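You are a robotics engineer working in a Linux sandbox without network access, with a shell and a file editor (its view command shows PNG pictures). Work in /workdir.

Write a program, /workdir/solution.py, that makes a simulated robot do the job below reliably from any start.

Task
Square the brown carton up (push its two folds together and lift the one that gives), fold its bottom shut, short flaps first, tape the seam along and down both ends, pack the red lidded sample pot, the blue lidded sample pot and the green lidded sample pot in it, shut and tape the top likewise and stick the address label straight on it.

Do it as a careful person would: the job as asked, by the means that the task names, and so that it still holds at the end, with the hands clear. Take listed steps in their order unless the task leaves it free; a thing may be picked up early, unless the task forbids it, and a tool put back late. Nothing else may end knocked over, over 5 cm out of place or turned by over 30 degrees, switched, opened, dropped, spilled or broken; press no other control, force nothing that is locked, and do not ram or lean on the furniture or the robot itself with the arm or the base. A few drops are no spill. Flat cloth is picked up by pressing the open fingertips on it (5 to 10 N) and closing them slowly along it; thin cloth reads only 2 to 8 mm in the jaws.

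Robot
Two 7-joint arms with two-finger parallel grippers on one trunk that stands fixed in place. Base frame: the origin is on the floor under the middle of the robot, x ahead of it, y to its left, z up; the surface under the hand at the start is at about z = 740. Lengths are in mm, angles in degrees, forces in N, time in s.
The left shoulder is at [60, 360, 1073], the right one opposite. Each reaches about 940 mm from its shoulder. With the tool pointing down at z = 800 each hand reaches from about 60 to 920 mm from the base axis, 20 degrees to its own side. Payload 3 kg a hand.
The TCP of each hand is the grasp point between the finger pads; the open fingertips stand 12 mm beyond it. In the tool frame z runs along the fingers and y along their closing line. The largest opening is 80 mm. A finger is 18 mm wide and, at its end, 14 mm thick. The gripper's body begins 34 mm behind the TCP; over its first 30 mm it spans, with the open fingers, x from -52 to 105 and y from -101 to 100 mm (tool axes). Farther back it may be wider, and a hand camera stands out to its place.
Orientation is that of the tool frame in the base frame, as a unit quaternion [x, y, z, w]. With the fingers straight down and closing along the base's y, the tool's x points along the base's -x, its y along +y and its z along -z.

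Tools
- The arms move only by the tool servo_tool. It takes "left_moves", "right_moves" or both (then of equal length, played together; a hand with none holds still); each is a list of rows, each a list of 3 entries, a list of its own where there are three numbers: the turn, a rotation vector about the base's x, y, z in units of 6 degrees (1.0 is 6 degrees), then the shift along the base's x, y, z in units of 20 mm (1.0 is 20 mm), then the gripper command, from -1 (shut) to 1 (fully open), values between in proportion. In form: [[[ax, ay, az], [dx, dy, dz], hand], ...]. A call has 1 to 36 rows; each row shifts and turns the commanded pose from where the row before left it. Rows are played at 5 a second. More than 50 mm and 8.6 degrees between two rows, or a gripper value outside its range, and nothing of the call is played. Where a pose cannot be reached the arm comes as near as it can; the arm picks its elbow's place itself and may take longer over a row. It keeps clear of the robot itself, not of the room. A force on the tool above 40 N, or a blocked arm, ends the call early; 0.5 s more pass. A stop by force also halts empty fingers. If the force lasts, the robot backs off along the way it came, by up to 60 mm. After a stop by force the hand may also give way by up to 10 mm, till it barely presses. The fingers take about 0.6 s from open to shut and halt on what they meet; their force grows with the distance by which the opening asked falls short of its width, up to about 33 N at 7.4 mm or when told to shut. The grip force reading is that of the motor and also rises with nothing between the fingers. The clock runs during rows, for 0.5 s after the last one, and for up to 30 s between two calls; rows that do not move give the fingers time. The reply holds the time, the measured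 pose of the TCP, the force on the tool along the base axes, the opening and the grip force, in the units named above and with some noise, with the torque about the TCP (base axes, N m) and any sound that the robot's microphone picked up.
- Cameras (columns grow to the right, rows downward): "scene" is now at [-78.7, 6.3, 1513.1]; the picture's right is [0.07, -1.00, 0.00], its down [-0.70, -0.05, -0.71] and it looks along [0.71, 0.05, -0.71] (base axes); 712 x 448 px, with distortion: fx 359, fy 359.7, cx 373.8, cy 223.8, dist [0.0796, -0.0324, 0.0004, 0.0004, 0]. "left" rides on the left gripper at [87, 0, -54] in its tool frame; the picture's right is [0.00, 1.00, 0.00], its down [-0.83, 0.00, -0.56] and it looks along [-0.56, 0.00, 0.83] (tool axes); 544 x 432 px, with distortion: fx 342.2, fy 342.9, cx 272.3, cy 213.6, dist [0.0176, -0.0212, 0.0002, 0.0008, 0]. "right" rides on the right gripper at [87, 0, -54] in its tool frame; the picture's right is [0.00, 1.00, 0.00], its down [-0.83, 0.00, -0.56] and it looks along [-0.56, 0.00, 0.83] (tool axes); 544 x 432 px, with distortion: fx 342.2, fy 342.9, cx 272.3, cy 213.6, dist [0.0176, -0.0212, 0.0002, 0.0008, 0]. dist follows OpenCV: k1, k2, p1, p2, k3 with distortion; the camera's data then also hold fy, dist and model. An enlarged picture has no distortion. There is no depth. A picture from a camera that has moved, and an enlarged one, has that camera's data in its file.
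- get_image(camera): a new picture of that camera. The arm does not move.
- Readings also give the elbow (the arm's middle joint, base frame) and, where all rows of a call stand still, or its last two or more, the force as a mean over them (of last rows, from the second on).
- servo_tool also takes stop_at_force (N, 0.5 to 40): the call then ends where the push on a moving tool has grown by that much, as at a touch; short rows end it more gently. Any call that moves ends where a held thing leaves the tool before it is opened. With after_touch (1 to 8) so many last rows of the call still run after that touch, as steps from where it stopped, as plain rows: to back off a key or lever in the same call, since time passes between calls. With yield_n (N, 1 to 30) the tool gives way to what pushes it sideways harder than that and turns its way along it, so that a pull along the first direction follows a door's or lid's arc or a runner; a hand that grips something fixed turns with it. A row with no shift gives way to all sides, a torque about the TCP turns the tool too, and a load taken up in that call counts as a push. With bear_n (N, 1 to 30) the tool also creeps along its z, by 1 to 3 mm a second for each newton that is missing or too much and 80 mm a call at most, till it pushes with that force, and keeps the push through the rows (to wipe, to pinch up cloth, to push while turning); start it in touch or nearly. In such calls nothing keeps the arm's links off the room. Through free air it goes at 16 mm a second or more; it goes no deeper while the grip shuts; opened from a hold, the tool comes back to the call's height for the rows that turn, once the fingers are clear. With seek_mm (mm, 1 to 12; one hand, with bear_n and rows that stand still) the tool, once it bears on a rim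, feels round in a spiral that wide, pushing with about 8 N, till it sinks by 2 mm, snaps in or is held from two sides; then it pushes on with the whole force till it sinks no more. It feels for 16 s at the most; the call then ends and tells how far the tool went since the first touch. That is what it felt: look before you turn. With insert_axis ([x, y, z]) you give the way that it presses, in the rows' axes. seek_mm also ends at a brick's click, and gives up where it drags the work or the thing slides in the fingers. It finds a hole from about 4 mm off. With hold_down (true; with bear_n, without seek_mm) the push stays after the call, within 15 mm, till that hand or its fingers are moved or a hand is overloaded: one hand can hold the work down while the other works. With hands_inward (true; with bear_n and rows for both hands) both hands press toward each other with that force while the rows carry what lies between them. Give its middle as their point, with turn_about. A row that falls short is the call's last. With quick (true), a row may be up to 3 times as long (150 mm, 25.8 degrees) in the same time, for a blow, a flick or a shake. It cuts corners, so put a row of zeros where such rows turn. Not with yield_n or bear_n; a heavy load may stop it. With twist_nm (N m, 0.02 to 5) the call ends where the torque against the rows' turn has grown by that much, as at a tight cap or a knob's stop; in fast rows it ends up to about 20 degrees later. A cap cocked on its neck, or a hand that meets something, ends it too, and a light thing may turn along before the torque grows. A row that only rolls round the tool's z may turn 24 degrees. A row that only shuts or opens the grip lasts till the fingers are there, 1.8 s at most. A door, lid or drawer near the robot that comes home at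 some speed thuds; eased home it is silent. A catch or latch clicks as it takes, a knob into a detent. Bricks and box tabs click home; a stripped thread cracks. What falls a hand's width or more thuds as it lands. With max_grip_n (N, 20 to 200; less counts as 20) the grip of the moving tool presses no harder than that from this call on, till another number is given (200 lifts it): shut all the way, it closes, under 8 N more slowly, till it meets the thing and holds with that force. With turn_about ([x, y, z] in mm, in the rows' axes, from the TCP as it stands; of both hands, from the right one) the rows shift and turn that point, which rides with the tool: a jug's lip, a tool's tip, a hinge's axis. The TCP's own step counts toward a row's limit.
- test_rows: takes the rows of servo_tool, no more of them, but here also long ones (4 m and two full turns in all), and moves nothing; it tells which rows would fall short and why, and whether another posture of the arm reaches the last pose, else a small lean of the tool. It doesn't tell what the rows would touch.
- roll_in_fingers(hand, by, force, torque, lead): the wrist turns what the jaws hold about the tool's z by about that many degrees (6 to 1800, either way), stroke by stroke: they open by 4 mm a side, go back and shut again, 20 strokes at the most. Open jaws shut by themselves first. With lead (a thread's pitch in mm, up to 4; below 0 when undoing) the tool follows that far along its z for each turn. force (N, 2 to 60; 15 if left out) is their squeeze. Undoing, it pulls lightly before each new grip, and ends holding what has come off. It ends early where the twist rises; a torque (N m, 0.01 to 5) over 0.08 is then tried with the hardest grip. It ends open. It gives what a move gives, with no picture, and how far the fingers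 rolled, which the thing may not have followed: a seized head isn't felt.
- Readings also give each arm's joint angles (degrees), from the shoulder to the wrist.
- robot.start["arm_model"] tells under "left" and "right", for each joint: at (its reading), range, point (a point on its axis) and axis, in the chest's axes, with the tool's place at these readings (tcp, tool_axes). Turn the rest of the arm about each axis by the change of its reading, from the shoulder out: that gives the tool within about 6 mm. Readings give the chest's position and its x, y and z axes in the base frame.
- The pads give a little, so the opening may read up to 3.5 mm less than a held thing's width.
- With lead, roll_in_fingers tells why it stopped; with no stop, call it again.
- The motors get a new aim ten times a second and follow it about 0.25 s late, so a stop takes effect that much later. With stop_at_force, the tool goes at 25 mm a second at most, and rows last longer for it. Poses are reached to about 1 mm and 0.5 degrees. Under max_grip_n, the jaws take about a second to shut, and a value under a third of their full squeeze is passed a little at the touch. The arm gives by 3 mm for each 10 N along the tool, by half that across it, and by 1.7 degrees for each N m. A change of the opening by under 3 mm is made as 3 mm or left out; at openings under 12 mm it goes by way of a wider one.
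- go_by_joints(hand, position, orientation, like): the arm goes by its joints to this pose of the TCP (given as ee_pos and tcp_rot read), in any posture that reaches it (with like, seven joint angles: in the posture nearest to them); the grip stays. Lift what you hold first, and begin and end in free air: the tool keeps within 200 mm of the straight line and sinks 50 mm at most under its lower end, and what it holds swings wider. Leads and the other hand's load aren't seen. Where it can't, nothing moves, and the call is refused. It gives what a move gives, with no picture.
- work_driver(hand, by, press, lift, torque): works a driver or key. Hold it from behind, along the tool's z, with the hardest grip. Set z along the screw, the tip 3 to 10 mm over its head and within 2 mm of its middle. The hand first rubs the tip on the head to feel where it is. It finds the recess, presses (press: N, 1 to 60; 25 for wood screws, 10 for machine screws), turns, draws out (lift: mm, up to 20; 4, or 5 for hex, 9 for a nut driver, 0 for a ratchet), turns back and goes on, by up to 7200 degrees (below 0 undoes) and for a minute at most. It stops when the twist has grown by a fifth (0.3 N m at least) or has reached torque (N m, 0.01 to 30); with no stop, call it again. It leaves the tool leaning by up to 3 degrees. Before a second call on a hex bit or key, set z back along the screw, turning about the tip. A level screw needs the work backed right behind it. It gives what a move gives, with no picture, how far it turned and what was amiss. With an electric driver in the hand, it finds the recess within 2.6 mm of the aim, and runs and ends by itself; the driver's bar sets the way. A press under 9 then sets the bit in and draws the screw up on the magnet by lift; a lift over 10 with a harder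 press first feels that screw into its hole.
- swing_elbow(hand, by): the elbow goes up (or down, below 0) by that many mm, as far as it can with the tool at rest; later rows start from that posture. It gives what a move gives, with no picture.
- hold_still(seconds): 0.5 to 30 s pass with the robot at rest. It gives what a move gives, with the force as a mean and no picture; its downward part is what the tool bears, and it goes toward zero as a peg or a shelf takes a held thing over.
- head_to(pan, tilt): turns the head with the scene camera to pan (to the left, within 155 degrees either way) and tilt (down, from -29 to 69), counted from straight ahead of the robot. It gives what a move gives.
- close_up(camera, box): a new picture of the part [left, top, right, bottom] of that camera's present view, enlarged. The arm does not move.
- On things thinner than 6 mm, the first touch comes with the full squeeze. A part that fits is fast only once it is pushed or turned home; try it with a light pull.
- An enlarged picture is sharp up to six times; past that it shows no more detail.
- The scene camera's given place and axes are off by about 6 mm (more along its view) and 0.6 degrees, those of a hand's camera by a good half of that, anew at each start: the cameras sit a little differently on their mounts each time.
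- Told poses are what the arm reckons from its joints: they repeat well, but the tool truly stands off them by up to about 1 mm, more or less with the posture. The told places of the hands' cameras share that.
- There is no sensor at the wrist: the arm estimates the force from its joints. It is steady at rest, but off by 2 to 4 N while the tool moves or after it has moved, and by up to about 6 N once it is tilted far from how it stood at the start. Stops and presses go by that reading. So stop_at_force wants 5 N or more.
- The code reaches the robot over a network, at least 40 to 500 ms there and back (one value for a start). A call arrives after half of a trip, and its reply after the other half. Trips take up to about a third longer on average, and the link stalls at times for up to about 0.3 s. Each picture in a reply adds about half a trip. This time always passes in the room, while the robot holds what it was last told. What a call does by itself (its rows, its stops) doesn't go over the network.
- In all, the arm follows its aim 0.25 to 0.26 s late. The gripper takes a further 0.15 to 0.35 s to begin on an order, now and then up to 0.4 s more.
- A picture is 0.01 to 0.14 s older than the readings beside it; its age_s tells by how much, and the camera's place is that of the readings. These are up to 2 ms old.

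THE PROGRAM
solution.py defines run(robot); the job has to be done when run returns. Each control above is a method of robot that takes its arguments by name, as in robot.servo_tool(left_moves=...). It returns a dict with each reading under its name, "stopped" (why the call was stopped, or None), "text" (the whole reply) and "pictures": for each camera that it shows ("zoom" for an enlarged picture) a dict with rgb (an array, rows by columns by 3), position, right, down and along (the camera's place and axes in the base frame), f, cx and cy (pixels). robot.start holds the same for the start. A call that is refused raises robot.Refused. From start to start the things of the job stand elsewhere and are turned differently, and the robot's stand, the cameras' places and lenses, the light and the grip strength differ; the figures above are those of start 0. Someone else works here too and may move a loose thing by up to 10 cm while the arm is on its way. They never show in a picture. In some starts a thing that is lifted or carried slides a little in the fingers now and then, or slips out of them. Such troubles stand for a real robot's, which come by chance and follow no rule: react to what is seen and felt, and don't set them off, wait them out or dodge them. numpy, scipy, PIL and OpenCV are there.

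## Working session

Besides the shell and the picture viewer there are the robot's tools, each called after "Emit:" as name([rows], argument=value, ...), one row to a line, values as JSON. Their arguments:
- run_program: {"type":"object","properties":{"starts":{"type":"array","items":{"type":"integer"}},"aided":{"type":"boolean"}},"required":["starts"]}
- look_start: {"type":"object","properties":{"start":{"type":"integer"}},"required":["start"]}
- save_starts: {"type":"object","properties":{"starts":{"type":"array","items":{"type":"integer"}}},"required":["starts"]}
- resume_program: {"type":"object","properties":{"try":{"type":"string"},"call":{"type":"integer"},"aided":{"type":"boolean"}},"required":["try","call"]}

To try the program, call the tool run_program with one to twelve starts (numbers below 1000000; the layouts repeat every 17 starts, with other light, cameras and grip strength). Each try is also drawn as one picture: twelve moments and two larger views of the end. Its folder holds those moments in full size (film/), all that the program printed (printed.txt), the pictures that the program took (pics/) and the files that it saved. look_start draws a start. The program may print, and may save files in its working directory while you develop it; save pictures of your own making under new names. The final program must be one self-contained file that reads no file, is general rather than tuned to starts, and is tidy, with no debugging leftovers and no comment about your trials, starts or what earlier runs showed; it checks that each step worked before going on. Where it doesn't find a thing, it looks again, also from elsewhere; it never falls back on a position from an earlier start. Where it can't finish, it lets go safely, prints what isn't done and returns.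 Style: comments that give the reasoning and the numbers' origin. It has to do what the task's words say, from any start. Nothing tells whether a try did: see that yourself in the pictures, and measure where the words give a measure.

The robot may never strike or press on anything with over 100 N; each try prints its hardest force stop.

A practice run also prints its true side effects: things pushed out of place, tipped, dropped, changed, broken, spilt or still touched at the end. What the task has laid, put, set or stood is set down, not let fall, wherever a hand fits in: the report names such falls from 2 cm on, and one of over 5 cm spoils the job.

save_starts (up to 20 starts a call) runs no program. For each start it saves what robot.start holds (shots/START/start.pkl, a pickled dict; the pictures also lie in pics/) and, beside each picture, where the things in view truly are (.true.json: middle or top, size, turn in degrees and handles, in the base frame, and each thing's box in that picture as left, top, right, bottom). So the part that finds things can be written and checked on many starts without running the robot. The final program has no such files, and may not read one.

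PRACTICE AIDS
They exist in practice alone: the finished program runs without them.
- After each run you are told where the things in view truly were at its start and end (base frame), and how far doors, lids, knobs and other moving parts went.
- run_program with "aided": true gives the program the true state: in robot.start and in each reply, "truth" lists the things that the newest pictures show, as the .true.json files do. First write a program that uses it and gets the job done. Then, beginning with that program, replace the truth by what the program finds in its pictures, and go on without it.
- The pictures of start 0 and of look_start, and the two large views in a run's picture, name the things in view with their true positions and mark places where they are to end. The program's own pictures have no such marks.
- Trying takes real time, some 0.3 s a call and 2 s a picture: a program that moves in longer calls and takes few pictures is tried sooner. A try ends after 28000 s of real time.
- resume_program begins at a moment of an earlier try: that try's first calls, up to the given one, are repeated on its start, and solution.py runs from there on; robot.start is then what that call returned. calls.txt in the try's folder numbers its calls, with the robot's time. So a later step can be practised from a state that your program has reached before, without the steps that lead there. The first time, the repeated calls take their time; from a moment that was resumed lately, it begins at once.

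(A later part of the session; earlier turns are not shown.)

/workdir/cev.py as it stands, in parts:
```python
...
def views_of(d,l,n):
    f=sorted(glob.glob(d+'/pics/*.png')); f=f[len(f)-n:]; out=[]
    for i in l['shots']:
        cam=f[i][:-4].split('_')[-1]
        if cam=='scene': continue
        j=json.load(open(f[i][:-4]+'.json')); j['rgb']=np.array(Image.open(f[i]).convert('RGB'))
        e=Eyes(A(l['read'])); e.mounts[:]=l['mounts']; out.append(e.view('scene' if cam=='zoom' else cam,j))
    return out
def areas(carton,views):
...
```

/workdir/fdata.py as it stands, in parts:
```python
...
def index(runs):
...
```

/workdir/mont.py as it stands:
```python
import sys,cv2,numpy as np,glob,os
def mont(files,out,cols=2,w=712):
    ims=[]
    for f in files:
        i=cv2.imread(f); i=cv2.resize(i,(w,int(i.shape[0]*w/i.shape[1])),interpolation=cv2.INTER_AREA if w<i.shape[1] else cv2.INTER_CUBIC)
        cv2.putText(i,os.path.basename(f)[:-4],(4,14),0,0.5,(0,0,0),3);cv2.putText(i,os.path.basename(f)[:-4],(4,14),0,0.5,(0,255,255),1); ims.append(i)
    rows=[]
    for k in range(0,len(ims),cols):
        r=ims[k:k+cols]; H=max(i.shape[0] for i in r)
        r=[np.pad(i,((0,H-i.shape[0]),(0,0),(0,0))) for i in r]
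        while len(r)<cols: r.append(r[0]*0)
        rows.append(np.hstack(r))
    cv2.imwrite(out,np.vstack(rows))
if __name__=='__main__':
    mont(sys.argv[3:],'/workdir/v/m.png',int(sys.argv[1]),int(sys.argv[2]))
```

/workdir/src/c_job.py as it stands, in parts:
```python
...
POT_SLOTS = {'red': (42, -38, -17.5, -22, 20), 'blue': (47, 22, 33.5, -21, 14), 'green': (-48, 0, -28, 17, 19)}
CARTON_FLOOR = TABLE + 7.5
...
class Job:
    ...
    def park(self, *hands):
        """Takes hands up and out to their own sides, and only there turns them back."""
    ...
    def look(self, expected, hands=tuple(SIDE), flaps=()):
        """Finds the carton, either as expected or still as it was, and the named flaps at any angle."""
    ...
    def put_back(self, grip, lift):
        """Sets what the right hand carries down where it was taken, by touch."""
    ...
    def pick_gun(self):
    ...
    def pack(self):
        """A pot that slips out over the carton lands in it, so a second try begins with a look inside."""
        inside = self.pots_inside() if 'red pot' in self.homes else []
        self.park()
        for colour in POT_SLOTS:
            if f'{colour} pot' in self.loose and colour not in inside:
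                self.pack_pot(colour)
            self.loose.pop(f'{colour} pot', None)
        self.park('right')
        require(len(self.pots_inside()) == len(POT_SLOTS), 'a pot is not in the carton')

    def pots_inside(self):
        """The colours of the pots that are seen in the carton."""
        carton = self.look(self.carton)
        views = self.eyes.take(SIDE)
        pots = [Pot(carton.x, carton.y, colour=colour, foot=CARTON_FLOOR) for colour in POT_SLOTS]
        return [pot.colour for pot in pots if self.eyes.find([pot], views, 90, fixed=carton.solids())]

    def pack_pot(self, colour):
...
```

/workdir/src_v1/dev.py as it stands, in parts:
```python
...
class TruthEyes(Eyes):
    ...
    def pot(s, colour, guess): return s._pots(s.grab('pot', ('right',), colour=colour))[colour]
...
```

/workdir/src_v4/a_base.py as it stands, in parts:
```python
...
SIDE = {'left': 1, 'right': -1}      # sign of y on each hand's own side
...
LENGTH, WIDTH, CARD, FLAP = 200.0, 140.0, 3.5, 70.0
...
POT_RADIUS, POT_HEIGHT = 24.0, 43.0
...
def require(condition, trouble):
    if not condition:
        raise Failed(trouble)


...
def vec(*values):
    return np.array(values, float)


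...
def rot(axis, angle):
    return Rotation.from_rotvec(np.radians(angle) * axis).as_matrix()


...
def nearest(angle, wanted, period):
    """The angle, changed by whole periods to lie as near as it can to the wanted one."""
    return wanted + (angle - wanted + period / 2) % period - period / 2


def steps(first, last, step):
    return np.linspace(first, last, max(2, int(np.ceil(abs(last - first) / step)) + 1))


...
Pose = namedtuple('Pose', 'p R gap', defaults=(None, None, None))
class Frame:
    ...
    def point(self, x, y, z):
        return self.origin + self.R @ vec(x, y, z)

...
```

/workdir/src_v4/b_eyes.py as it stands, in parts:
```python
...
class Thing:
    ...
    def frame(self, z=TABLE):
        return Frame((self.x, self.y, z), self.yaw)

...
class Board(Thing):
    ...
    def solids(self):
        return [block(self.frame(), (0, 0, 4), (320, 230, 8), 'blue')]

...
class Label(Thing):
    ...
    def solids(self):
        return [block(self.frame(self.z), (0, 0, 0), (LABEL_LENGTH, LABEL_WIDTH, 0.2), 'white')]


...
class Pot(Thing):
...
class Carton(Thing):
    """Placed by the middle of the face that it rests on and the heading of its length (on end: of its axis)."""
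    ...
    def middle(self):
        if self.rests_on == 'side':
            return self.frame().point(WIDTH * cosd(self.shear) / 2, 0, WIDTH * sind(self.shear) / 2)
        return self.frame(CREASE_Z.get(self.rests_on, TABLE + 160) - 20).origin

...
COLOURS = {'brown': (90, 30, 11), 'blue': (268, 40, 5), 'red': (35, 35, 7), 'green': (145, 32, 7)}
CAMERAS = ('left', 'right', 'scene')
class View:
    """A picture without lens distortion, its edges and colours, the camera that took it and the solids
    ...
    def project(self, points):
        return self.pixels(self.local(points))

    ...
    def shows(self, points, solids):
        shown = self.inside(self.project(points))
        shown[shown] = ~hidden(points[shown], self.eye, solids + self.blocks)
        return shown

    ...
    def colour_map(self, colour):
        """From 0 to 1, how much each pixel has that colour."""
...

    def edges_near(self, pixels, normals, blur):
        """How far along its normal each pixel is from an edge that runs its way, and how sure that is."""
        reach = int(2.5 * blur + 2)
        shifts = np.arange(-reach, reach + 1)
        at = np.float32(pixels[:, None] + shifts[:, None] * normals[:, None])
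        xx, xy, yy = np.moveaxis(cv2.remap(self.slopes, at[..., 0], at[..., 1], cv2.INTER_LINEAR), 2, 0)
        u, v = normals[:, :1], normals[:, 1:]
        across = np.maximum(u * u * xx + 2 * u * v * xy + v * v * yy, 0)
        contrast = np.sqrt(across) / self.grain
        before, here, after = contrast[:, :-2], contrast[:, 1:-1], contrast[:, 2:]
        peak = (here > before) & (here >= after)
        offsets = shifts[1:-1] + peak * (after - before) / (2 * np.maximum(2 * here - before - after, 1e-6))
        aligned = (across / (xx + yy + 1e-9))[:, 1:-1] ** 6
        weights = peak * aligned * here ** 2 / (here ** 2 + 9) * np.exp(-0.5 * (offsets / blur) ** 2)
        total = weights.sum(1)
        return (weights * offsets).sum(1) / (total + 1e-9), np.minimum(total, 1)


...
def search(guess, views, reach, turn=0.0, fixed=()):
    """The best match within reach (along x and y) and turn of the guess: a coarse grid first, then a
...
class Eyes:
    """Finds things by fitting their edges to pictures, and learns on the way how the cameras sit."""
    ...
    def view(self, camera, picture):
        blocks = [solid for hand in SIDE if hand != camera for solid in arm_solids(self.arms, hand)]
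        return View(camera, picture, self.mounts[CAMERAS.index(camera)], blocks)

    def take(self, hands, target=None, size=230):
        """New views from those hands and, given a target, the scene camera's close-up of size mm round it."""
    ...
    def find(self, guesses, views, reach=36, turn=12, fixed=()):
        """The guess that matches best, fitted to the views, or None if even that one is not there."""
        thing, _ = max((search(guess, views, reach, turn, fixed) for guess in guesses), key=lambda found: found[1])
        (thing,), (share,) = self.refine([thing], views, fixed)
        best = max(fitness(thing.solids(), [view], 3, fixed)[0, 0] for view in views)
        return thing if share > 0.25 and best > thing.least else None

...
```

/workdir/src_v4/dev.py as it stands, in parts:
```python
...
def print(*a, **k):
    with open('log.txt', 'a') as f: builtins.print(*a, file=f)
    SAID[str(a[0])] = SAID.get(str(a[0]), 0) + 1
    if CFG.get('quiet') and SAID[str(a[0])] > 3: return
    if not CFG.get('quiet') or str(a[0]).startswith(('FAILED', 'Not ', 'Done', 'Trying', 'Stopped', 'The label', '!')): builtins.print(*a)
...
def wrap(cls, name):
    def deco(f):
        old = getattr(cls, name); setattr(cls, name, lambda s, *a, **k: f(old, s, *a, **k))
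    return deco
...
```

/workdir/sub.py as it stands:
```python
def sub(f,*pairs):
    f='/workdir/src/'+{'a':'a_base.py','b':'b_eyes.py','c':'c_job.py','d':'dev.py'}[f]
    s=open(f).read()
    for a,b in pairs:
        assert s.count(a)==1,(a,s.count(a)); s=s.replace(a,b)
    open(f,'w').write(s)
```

```bash
cd /workdir && cat > cev2.py <<'EOF'
from cev import *
import re
from multiprocessing import Pool
def one(d):
    f=sorted(glob.glob(d+'/pics/*.png')); s=''.join(x[:-4].split('_')[-1][0] for x in f); m=re.search('lrz(?=rrrr)',s)
    if not m: return None
    e=Eyes(None); vs=[]
    for x in f[m.start():m.end()]:
        j=json.load(open(x[:-4]+'.json')); j['rgb']=np.array(Image.open(x).convert('RGB')); cam=x[:-4].split('_')[-1].replace('zoom','scene')
        vs.append(View(cam,j,e.mounts[CAMERAS.index(cam)],[]))
    c=e.find([Carton(605,40,-5,'bottom',92,-54,-54,-63,-63)],vs,96,12)
    if not c: return d[5:]+' none'
    fr=c.frame(CARTON_FLOOR+POT_HEIGHT/2); pts=np.array([fr.point(x,y,0) for x in range(-99,100,3) for y in range(-69,70,3)]); out=[]
    for col in POT_SLOTS:
        out.append(max(9*(v.colour_map(col)[tuple((v.project(pts[v.shows(pts,c.solids())]).T+.5).astype(int)[::-1])]==1).sum() for v in vs))
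    return '%s:%s/%s'%(d.split('start')[1],','.join(map(str,out)),','.join(str(max(v)) for v in areas(c,vs).values()))
with Pool(4) as p: print(*filter(None,p.map(one,sorted(glob.glob('runs/12[0-5]_start*')))))
EOF
python3 cev2.py
```

```text
40:1386,0,0/0,0,0 42:45,0,0/0,0,0 44:1890,0,0/9,0,0 45:369,0,0/0,0,0 46:1566,0,0/0,0,0 47:963,0,0/0,0,0 48:1683,0,0/0,0,0 49:1638,0,0/0,0,0 50:972,0,0/0,0,0 51:243,0,0/0,0,0 52:1134,0,0/0,0,0 53:2268,0,0/0,0,0 54:2349,0,0/0,0,0 56:1701,0,0/0,0,0 58:2106,0,0/0,0,0 57:981,0,0/0,0,0 59:1323,0,0/0,0,0 61:1395,0,0/0,0,0 62:432,0,0/0,0,0 63:1053,0,0/0,0,0 64:1737,0,0/9,0,0 65:1485,0,0/0,0,0 66:45,0,0/0,0,0 72:2358,0,0/0,0,0 75:4455,0,0/0,0,0 62:540,0,0/0,0,0 68:1332,0,18/0,0,1512 69:954,0,0/0,0,0 70:702,0,0/0,0,0 71:3321,0,0/0,0,0 73:486,0,0/0,0,0 76:1530,0,0/0,0,0 77:828,0,0/0,0,0 78:963,0,0/0,0,0 79:1215,0,0/0,0,0 80:504,0,0/0,0,0 81:540,0,0/0,0,0 89:1458,0,0/0,0,0
```

```bash
cd /workdir && cat > cev2.py <<'EOF'
from cev import *
import re
from multiprocessing import Pool
def one(a):
    d,pat=a
    f=sorted(glob.glob(d+'/pics/*.png')); s=''.join(x[:-4].split('_')[-1][0] for x in f); m=re.search(pat,s)
    if not m: return None
    e=Eyes(None); vs=[]
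    for x in f[m.start():m.end()]:
        j=json.load(open(x[:-4]+'.json')); j['rgb']=np.array(Image.open(x).convert('RGB')); cam=x[:-4].split('_')[-1].replace('zoom','scene')
        vs.append(View(cam,j,e.mounts[CAMERAS.index(cam)],[]))
    c=e.find([Carton(605,40,-5,'bottom',92,-54,-54,-63,-63)],vs,96,12)
    if not c: return None
    fr=c.frame(CARTON_FLOOR+POT_HEIGHT/2); pts=np.array([fr.point(x,y,0) for x in range(-99,100,3) for y in range(-69,70,3)]); out=np.zeros((3,3,3))
    for i,v in enumerate(vs):
        L,a,b=v.lab[tuple((v.project(pts[v.shows(pts,c.solids())]).T+.5).astype(int)[::-1])].T; hue=np.degrees(np.arctan2(b,a)); ch=np.hypot(a,b)
        for j,col in enumerate(POT_SLOTS):
            for k,sp in enumerate((12,15,20)): out[k,j,i]=9*((abs(nearest(hue,COLOURS[col][0],360)-COLOURS[col][0])<sp)&(ch>14)).sum()
    return out
ds=sorted(glob.glob('runs/12[0-5]_start*'))
with Pool(4) as p:
    E=np.array([o for o in p.map(one,[(d,'lrz(?=rrrr)') for d in ds]) if o is not None]); F=np.array([o for o in p.map(one,[(d,'(?<=rrrr)lrz(?=lr)') for d in ds]) if o is not None])
print(len(E),len(F)); print('empty max\n',E.max(3).max(0)); print('full min of best view\n',F.max(3).min(0),'\nsum\n',F.sum(3).min(0))
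EOF
python3 cev2.py
```

```text
38 40
empty max
 [[   0.    0.    0.]
 [   9.    0.    0.]
 [1467.    0.    0.]]
full min of best view
 [[1530.  765. 1485.]
 [1539.  846. 1620.]
 [1575. 1422. 1656.]] 
sum
 [[3123.  837. 2061.]
 [3492. 1152. 2241.]
 [3645. 2394. 2799.]]
```

```bash
cd /workdir && python3 - <<'EOF'
from sub import sub
sub('b',("""    def edges_near(self, pixels, normals, blur):
""","""    def in_hue(self, points, colour):
        \"\"\"How many of the points show in the very hue of that colour: shaded card comes within 20 degrees of red.\"\"\"
        u, v = (self.project(points).T + 0.5).astype(int)
        (hue, spread, _), (_, a, b) = COLOURS[colour], self.lab[v, u].T
        off = abs(nearest(np.degrees(np.arctan2(b, a)), hue, 360) - hue)
        return ((off < spread - 20) & (np.hypot(a, b) > 14)).sum()

    def edges_near(self, pixels, normals, blur):
"""))
sub('c',("""        \"\"\"The colours of the pots that are seen in the carton.\"\"\"
        carton = self.look(self.carton)
        views = self.eyes.take(SIDE)
        pots = [Pot(carton.x, carton.y, colour=colour, foot=CARTON_FLOOR) for colour in POT_SLOTS]
        return [pot.colour for pot in pots if self.eyes.find([pot], views, 90, fixed=carton.solids())]
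""","""        \"\"\"The colours of the lids in the carton. One counts from 150 square mm on, which is half of what the
        rim of a pot shows that has fallen on its head.\"\"\"
        carton, spacing = self.look(self.carton), 3
        level = carton.frame(CARTON_FLOOR + POT_HEIGHT / 2)
        grid = product(*(steps(-size / 2, size / 2, spacing) for size in (LENGTH, WIDTH)))
        points = np.array([level.point(x, y, 0) for x, y in grid])
        return {colour for view in self.eyes.take(SIDE, carton.middle()) for colour in POT_SLOTS
                if view.in_hue(points[view.shows(points, carton.solids())], colour) * spacing ** 2 > 150}
"""),
("if 'red pot' in self.homes else []","if 'red pot' in self.homes else set()"),
("require(len(self.pots_inside()) == len(POT_SLOTS), ","require(self.pots_inside() == set(POT_SLOTS), "))
EOF
awk 'length>120' src/[abc]_*.py; ./mk quiet exp=1 oldplan=1 tries=5 d0=2 d1=7 d2=12 d3=24 late=1 from 118:36 8
```

```text
resume 118_start36 call 186
```

Emit:
resume_program(try="118_start36", call=186, aided=true)

```text
start 36: the program ran to its end; ended at 1045 s after 334 calls; force stops 0; side effects: wc blue was dropped, not set down; wc red was dropped, not set down; wc green was dropped, not set down; red lidded sample pot was let fall 19 cm into its place; blue lidded sample pot was let fall 19 cm into its place; green lidded sample pot was let fall 15 cm into its place; picture: runs/131_start36/film.png
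truly, at the start (base frame, mm): brown carton middle [674.0, 77.0, 742.0], turned -83.0 degrees; red lidded sample pot middle [582.0, -216.0, 770.0], turned -93.0 degrees; brown carton inside top [624.0, 71.0, 813.0], turned -83.0 degrees; blue lidded sample pot middle [662.0, -220.0, 770.0], turned -93.0 degrees; green lidded sample pot middle [741.0, -224.0, 770.0], turned -93.0 degrees; address label middle [712.0, 337.0, 823.0], turned -101.0 degrees; label feeder middle [745.0, 331.0, 785.0], turned -101.0 degrees; label board middle [729.0, 334.0, 744.0], turned -101.0 degrees; brown carton left wall middle [670.0, 107.0, 748.0], turned to 2.0 degrees (shut 90.0, open 0.0); brown carton left bottom flap middle [583.0, 97.0, 748.0], turned to 0.0 degrees (shut 90.0, open 0.0); brown carton left top flap middle [757.0, 118.0, 748.0], turned to 0.0 degrees (shut 90.0, open 0.0); brown carton front bottom flap middle [583.0, 66.0, 742.0], turned to 0.0 degrees (shut 90.0, open 0.0); brown carton front top flap middle [764.0, 88.0, 742.0], turned to 0.0 degrees (shut 90.0, open 0.0); brown carton back bottom flap middle [600.0, -73.0, 751.0], turned to 0.0 degrees (shut 90.0, open 0.0); brown carton back wall middle [690.0, -62.0, 751.0], turned to 178.0 degrees (shut 90.0, open 0.0); red tape gun middle [694.0, -347.0, 777.0], turned -3.0 degrees
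truly, at the end (base frame, mm): brown carton middle [658.0, -60.0, 797.0], turned 177.0 degrees; address label middle [657.0, 42.0, 855.0], turned -93.0 degrees; label feeder middle [745.0, 331.0, 785.0], turned -101.0 degrees; sample board middle [702.0, -308.0, 744.0], turned -93.0 degrees; red tape gun middle [762.0, -220.0, 775.0], turned -130.0 degrees; label board middle [730.0, 334.0, 744.0], turned -101.0 degrees; brown carton front top flap middle [660.0, -25.0, 853.0], turned to 90.2 degrees (shut 90.0, open 0.0); brown carton back top flap middle [657.0, 48.0, 853.0], turned to 90.2 degrees (shut 90.0, open 0.0); brown carton right top flap middle [593.0, 16.0, 849.0], turned to 89.9 degrees (shut 90.0, open 0.0); brown carton back wall middle [659.0, 83.0, 797.0], turned to 92.8 degrees (shut 90.0, open 0.0); brown carton left top flap middle [725.0, 7.0, 849.0], turned to 89.9 degrees (shut 90.0, open 0.0); brown carton right wall middle [557.0, 16.0, 797.0], turned to 87.2 degrees (shut 90.0, open 0.0)
truly, parts that move: brown carton left wall turns from 90 (shut) to 0 (open) degrees: 2 at the start, 2 to 87.2 on the way, 87.2 at the end; brown carton left bottom flap turns from 90 (shut) to 0 (open) degrees: 0 at the start, 0 to 89.9 on the way, 89.7 at the end; brown carton left top flap turns from 90 (shut) to 0 (open) degrees: 0 at the start, -52.9 to 134.9 on the way, 89.9 at the end; brown carton front bottom flap turns from 90 (shut) to 0 (open) degrees: 0 at the start, 0 to 90.2 on the way, 90 at the end; brown carton front top flap turns from 90 (shut) to 0 (open) degrees: 0 at the start, -62.1 to 90.3 on the way, 90.2 at the end; brown carton back bottom flap turns from 90 (shut) to 0 (open) degrees: 0 at the start, 0 to 90.1 on the way,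 90 at the end; brown carton back wall turns from 90 (shut) to 0 (open) degrees: 178 at the start, 92.8 to 178 on the way, 92.8 at the end; brown carton back top flap turns from 90 (shut) to 0 (open) degrees: -62.6 at the start, -62.6 to 90.4 on the way, 90.2 at the end
!   heard 198 ('pack_pot', 1608)  thud
Trying again: let fall.
! inside {'red'} {'red ': ([619.0, 54.0, 767.0], 175), 'blue': ([661.0, -221.0, 769.0], 0), 'gree': ([740.0, -225.0, 769.0], 0)}
!   heard 223 ('pack_pot', 1608)  thud
Trying again: let fall.
! inside {'blue', 'red'} {'red ': ([617.0, 55.0, 767.0], 175), 'blue': ([658.0, 25.0, 769.0], 0), 'gree': ([740.0, -225.0, 769.0], 0)}
!   heard 249 ('pack_pot', 1609)  thud
Trying again: let fall.
! inside {'blue', 'red', 'green'} {'red ': ([617.0, 55.0, 767.0], 175), 'blue': ([658.0, 25.0, 769.0], 0), 'gree': ([541.0, 36.0, 769.0], 0)}
The label lies 0 degrees off the line of the carton.
! not found tidy_gun tape gun [ 645. -330.8 -18.6] err [-190. -170.8 111.4] <<< q 0.11 best 0.20
! not found approach tape gun [ 554.9 -365.7 2.3] err [-280.1 -205.7 132.3] <<< q 0.09 best 0.23
! not found seek tape gun [ 700. -246.6 43.3] err [-135. -86.6 173.3] <<< q 0.06 best 0.36
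Trying again: the tape gun is not to be seen.
Trying again: the tape gun is not to be seen.
Trying again: the tape gun is not to be seen.
FAILED 14 (Failed(Failed('the tape gun is not to be seen')), [868, 49])
```

```bash
cd /workdir && cp solution_v4.py solution.py && ./lg 131_start36 10 40 150 | grep -v joints | tail -32
```

```text
 look shut_in_turn bottom [607.9 9.1 -4.2 93. 90. 90. 90. -62.2] err [ 0.1 0. -0.1 0.5 0. 0. -0.3 -0.3] q 0.51
 look hold_seam bottom [608.3 9.7 -4. 93.2 90. 90. 40.7 90. ] err [-0.2 -0. -0.4 0.7 0. 0. -0.2 -0.3] q 0.56
 look hold_seam bottom [607.6 9.4 -3.2 92.6 90. 90. 90. 90. ] err [-0.9 -0.1 0.4 0.2 0. 0. -0.3 -0.3] q 0.55
 find approach tape gun [ 601.7 -360.9 -3.5] err [-0.3 0.1 -0.5] q 0.78 best 0.70
 still tape gun [ 604. -361.3 -3.1] err [ 2. -0.3 -0.1] q 0.73 d 2.4
 gun lifted [-0.2 0.1 0.2] y -0 22.0 FL [ 1.1 -0.3 18.5] [607.0, -62.0, 797.0]
 gun aside [-0.1 -0.2 -0.2] y 0 22.0 FL [ 0.9 -0.5 18.5] [607.0, -62.0, 797.0]
 in hand held [0.2 0.1 0.8] q 0.54
 roller moved 2.5
 gun mid [-0.8 -0.1 -0. ] y 1 22.0 FL [ 1.3 -0.5 17.7] [607.0, -63.0, 797.0]
 heard 344 ('lay_strip', 1555) snap
 gun aside [-1.3 -0.1 -0.1] y 0 22.0 FL [ 1.4 -1.4 17.6] [610.0, -63.0, 797.0]
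 in hand held [-1. 2.1 0.8] q 0.55
 roller moved 1.8
! heard 349 ('put_back', 987) thud
Trying again: let fall.
 look attempt bottom [609.8 10.2 -3.5 92.9 90. 90. 90. 90. ] err [-0.2 0.2 -0.1 0.3 0. 0. -0.3 -0.3] q 0.41
 look seal bottom [609.4 10.3 -3.5 92.9 90. 90. 90. 90. ] err [-0.6 0.3 -0.1 0.3 0. 0. -0.3 -0.3] q 0.41
 find seal tape [609.4 10.3 -3.4] q 0.65 best 0.78
The tape lies within 0 mm of the seam.
 fmax 19 12 ['snap', 'thud']
11 lay the label on [call 362 t756]
 find approach label feeder [712.8 337.4 -10.9] err [0.8 0.4 0.1] q 0.78 best 1.10
 find approach label feeder [713.5 337.7 -10.8] err [1.5 0.7 0.2] q 0.72 best 0.98
 still label feeder [712.3 339. -10.4] err [0.3 2. 0.6] q 0.50 d 1.8
 in hand held [ 0.3 -2.7 -0. ] q 0.70
 fmax 7 6 
12 press the label down [call 384 t804]
 look press_label bottom [606.7 9.8 -3. 92.8 90. 90. 90. 90. ] err [-0.3 -0.2 -0.2 -0. 0.1 0.1 -0.2 -0.2] q 0.43
 find press_label label [605.4 41.3 -2.9] err [0.4 0.3 0.1] q 0.71 best 1.08
The label lies 0 degrees off the line of the carton.
 fmax 3 6 
```

```bash
cd /workdir && python3 -c "
from mont import mont
import glob
f=sorted(glob.glob('runs/131_start36/pics/*.png'))
mont([f[-4],f[-3],f[-1]],'v/m.png',3,450)
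"; grep "seek tape" runs/131_start36/log.txt | head -4 | cut -c1-140
```

```text
! not found seek tape gun [ 700. -246.6 43.3] err [-135. -86.6 173.3] <<< q 0.06 best 0.36
! not found seek tape gun [ 728.5 -313.6 -40.6] err [-106.5 -153.6 89.4] <<< q 0.06 best 0.36
! not found seek tape gun [ 710.5 -260. 50.5] err [-124.5 -100. 180.5] <<< q 0.08 best 0.39
! not found seek tape gun [ 783.6 -173.6 -152.8] err [-51.4 -13.6 -22.8] <<< q 0.09 best 0.31
```

View /workdir/v/m.png

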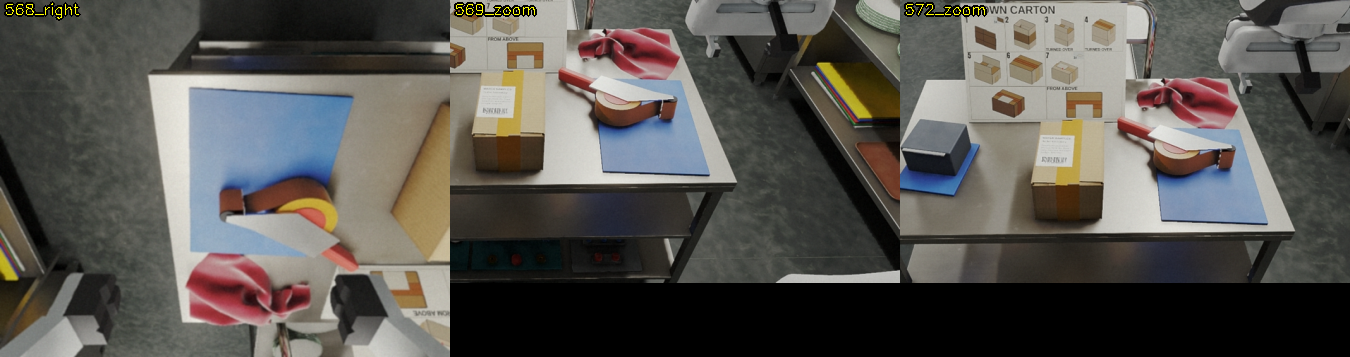

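```bash
cd /workdir && cat >> exp.py <<'EOF'
@wrap(Job, 'push_back')
def _(old, s):
    if not CFG.get('mislay'): return old(s)
    g = s.pick_gun()
    s.put_back(Pose(g.p + vec(10, -20, 0), rot(Z, CFG['mislay']) @ g.R, g.gap), 170); s.park()
EOF
./mk quiet exp=1 oldplan=1 mislay=65 from 118:36 13
```

```text
resume 118_start36 call 357
```

Emit:
resume_program(try="118_start36", call=357, aided=true)

```text
start 36: the program ran to its end; ended at 791 s after 17 calls; force stops 0; side effects: none; picture: runs/132_start36/film.png
truly, at the start (base frame, mm): brown carton middle [674.0, 77.0, 742.0], turned -83.0 degrees; red lidded sample pot middle [582.0, -216.0, 770.0], turned -93.0 degrees; brown carton inside top [624.0, 71.0, 813.0], turned -83.0 degrees; blue lidded sample pot middle [662.0, -220.0, 770.0], turned -93.0 degrees; green lidded sample pot middle [741.0, -224.0, 770.0], turned -93.0 degrees; address label middle [712.0, 337.0, 823.0], turned -101.0 degrees; label feeder middle [745.0, 331.0, 785.0], turned -101.0 degrees; label board middle [729.0, 334.0, 744.0], turned -101.0 degrees; brown carton left wall middle [670.0, 107.0, 748.0], turned to 2.0 degrees (shut 90.0, open 0.0); brown carton left bottom flap middle [583.0, 97.0, 748.0], turned to 0.0 degrees (shut 90.0, open 0.0); brown carton left top flap middle [757.0, 118.0, 748.0], turned to 0.0 degrees (shut 90.0, open 0.0); brown carton front bottom flap middle [583.0, 66.0, 742.0], turned to 0.0 degrees (shut 90.0, open 0.0); brown carton front top flap middle [764.0, 88.0, 742.0], turned to 0.0 degrees (shut 90.0, open 0.0); brown carton back bottom flap middle [600.0, -73.0, 751.0], turned to 0.0 degrees (shut 90.0, open 0.0); brown carton back wall middle [690.0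, -62.0, 751.0], turned to 178.0 degrees (shut 90.0, open 0.0); red tape gun middle [694.0, -347.0, 777.0], turned -3.0 degrees
truly, at the end (base frame, mm): brown carton middle [602.0, -68.0, 797.0], turned 176.0 degrees; brown carton inside top [608.0, 4.0, 748.0], turned 176.0 degrees; address label middle [606.0, 34.0, 855.0], turned -94.0 degrees; red tape gun middle [672.0, -348.0, 777.0], turned 61.0 degrees; label feeder middle [747.0, 331.0, 785.0], turned -101.0 degrees; sample board middle [702.0, -308.0, 744.0], turned -93.0 degrees; brown carton front top flap middle [605.0, -32.0, 853.0], turned to 90.2 degrees (shut 90.0, open 0.0); label board middle [731.0, 334.0, 744.0], turned -101.0 degrees; brown carton back top flap middle [604.0, 40.0, 853.0], turned to 90.2 degrees (shut 90.0, open 0.0); brown carton right top flap middle [539.0, 10.0, 849.0], turned to 89.9 degrees (shut 90.0, open 0.0); brown carton left top flap middle [670.0, -3.0, 849.0], turned to 89.9 degrees (shut 90.0, open 0.0); brown carton back wall middle [607.0, 76.0, 797.0], turned to 92.8 degrees (shut 90.0, open 0.0); brown carton right wall middle [503.0, 12.0, 797.0], turned to 87.2 degrees (shut 90.0, open 0.0)
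truly, parts that move: brown carton left wall turns from 90 (shut) to 0 (open) degrees: 2 at the start, 2 to 87.2 on the way, 87.2 at the end; brown carton left bottom flap turns from 90 (shut) to 0 (open) degrees: 0 at the start, 0 to 89.9 on the way, 89.7 at the end; brown carton left top flap turns from 90 (shut) to 0 (open) degrees: 0 at the start, -52.9 to 136.1 on the way, 89.9 at the end; brown carton front bottom flap turns from 90 (shut) to 0 (open) degrees: 0 at the start, 0 to 90.2 on the way, 90 at the end; brown carton front top flap turns from 90 (shut) to 0 (open) degrees: 0 at the start, -62.1 to 90.3 on the way, 90.2 at the end; brown carton back bottom flap turns from 90 (shut) to 0 (open) degrees: 0 at the start, 0 to 90.1 on the way, 90 at the end; brown carton back wall turns from 90 (shut) to 0 (open) degrees: 178 at the start, 92.8 to 178 on the way, 92.8 at the end; brown carton back top flap turns from 90 (shut) to 0 (open) degrees: -62.6 at the start, -62.6 to 90.5 on the way, 90.2 at the end
Done.
```

```bash
cd /workdir && cp solution_v4.py solution.py && grep -v joints runs/132_start36/log.txt | cut -c1-150
```

```text
13 push the carton back from the edge [call 357 t762]
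   find approach tape gun [ 599.3 -360.9 -3.9] err [0.3 0.1 0.1] q 0.80 best 0.73
   still tape gun [ 601.2 -361.1 -3.5] err [ 2.2 -0.1 0.5] q 0.76 d 2.0
   fmax 3 5 
14 leave the tape gun in its place [call 371 t790]
   find tidy_gun tape gun [ 560.7 -371.6 14.8] err [-81.3 67.4 -46.2] <<< q 0.59 best 0.58
   fmax 2 2 
Done.
```

```bash
cd /workdir; ls; cmp solution.py solution_v4.py && echo same; wc -l src/*.py solution.py; diff -r src src_v4 | head -300
```

```text
card.py
cev.py
cev2.py
cfg.json
data.py
dry.py
e.py
edge.py
endpics.py
ex.py
exp.py
exp_head.py
fdata.pkl
fdata.py
fev.py
fev2.py
fev3.py
fit.py
fit2.py
fit3.py
fit4.py
fit5.py
flapchk.py
fres.pkl
ftest.py
ftest2.py
kin.py
lay.py
lg
lib.py
lk.py
lk2.py
lm
ln
mk
mont.py
pics
room.py
room2.py
rp
runs
s2.py
scan.py
shots
solution.py
solution_v2.py
solution_v3.py
solution_v4.py
src
src_v1
src_v2
src_v4
start0
sub.py
t1.py
t10.py
t11.py
t12.py
t2.py
t3.py
t4.py
t5.py
t6.py
t7.py
t8.py
t9.py
tails.py
tapeboth.py
tapechk.py
tapeneg.py
tik.py
v
vars.txt
vis.py
same
   235 src/a_base.py
   558 src/b_eyes.py
   917 src/c_job.py
   191 src/dev.py
  1674 solution.py
  3575 total
diff -r src/b_eyes.py src_v4/b_eyes.py
363,369d362
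<     def in_hue(self, points, colour):
<         """How many of the points show in the very hue of that colour: shaded card comes within 20 degrees of red."""
<         u, v = (self.project(points).T + 0.5).astype(int)
<         (hue, spread, _), (_, a, b) = COLOURS[colour], self.lab[v, u].T
<         off = abs(nearest(np.degrees(np.arctan2(b, a)), hue, 360) - hue)
<         return ((off < spread - 20) & (np.hypot(a, b) > 14)).sum()
< 
diff -r src/c_job.py src_v4/c_job.py
45d44
<         self.homes = {}             # where each of them lay when it was first taken
47d45
<         self.strip_laid = False     # a whole strip lies on the seam and waits to be checked
58d55
<                 ('put the tape gun by', self.tidy_gun),
66,67c63
<                 ('push the carton back from the edge', self.push_back),
<                 ('leave the tape gun in its place', self.tidy_gun)]
---
>                 ('push the carton back from the edge', self.push_back)]
138c134
<         for heading, tilt, reach, turn in ((0, 15, 168, 48), (60, 25, 168, 48), (-40, 25, 168, 48), (0, 25, 288, 180)):
---
>         for heading, tilt in ((0, 15), (60, 25), (-40, 25)):
140,141c136
<             views = self.eyes.take([hand], target, reach + 132)
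<             seen = self.eyes.find([thing], views, reach, turn, self.others(thing))
---
>             seen = self.eyes.find([thing], self.eyes.take([hand], target, 300), 168, 48, self.others(thing))
172c167
<         arms = self.arms
---
>         arms, home = self.arms, None
176,180c171,173
<             grip, home = grip_of(thing), self.homes.setdefault(name, thing)
<             stopped = (arms.move(right=grip, step=5, stop_at_force=15, may_stop=True)
<                        or arms.move(right=Pose(gap=0), may_stop=True))
<             if not stopped and abs(arms.gap('right') - width) < 3:
<                 arms.move(right=[Pose(grip.p + up * Z) for up in heights], step=20, may_stop=True)
---
>             grip, home = grip_of(thing), home or thing
>             if not arms.move(right=grip, step=5, stop_at_force=15, may_stop=True):
>                 arms.move(right=Pose(gap=0))
182,183c175,178
<                     self.loose[name] = home
<                     return grip_of(home)
---
>                     arms.move(right=[Pose(grip.p + up * Z) for up in heights], step=20, may_stop=True)
>                     if abs(arms.gap('right') - width) < 3:
>                         self.loose[name] = home
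>                         return grip_of(home)
639,642c634,635
<         if not self.strip_laid:
<             self.hold_seam(self.shut_in_turn() if self.carton.right < -20 else self.shut_together())
<             self.tape()
<         self.strip_laid = False
---
>         self.hold_seam(self.shut_in_turn() if self.carton.right < -20 else self.shut_together())
>         self.tape()
659,660c652,653
<             self.strip_laid = self.lay_strip(halfway)
<             if self.inspect_gun() < TAPE_ASIDE and self.strip_laid:
---
>             whole = self.lay_strip(halfway)
>             if self.inspect_gun() < TAPE_ASIDE and whole:
674c667
<     def pick_gun(self):
---
>     def fetch_gun(self):
679,683d671
<         self.park('right')
<         # The head's weight twists the grip with 0.3 N m, nearly all that weak jaws hold: no jerk on top of it.
<         return self.pick('tape gun', grip_of, 21.8, np.r_[np.cumsum(steps(4, 20, 2)), 170])
< 
<     def fetch_gun(self):
685c673,675
<             grip = self.pick_gun()
---
>             self.park('right')
>             # The head's weight twists the grip with 0.3 N m, nearly all that weak jaws hold: no jerk on top of it.
>             grip = self.pick('tape gun', grip_of, 21.8, np.r_[np.cumsum(steps(4, 20, 2)), 170])
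712,719d701
<     def tidy_gun(self):
<         """The gun lies in its place, unless it has slipped out on its way back there."""
<         home = self.homes['tape gun']
<         self.park()
<         if not self.eyes.find([home], self.eyes.take((), home.frame().origin, 260), fixed=self.others(home)):
<             self.put_back(self.pick_gun(), 170)
<             self.park()
< 
768,769d749
<         """A pot that slips out over the carton lands in it, so a second try begins with a look inside."""
<         inside = self.pots_inside() if 'red pot' in self.homes else set()
772c752
<             if f'{colour} pot' in self.loose and colour not in inside:
---
>             if f'{colour} pot' in self.loose:
774d753
<             self.loose.pop(f'{colour} pot', None)
776,786c755,759
<         require(self.pots_inside() == set(POT_SLOTS), 'a pot is not in the carton')
< 
<     def pots_inside(self):
<         """The colours of the lids in the carton. One counts from 150 square mm on, which is half of what the
<         rim of a pot shows that has fallen on its head."""
<         carton, spacing = self.look(self.carton), 3
<         level = carton.frame(CARTON_FLOOR + POT_HEIGHT / 2)
<         grid = product(*(steps(-size / 2, size / 2, spacing) for size in (LENGTH, WIDTH)))
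<         points = np.array([level.point(x, y, 0) for x, y in grid])
<         return {colour for view in self.eyes.take(SIDE, carton.middle()) for colour in POT_SLOTS
<                 if view.in_hue(points[view.shows(points, carton.solids())], colour) * spacing ** 2 > 150}
---
>         carton = self.look(self.carton)
>         views = self.eyes.take(SIDE)
>         for colour in POT_SLOTS:
>             pot = Pot(carton.x, carton.y, colour=colour, foot=CARTON_FLOOR)
>             require(self.eyes.find([pot], views, 90, fixed=carton.solids()), f'the {colour} pot is not in the carton')
791c764
<         arms, name = self.arms, f'{colour} pot'
---
>         arms, frame, name = self.arms, self.top_frame(), f'{colour} pot'
808,811c781
<         if not self.eyes.still_there(self.carton, self.eyes.take((), self.carton.middle())):
<             self.look(self.carton, ['left'])        # the gripper brushes the carton if a pot stands close to it
<             self.park('left')
<         frame, tilted = self.top_frame(), rot(Z, heading) @ rot(Y, tilt)
---
>         tilted = rot(Z, heading) @ rot(Y, tilt)
819a790
>         del self.loose[name]
```

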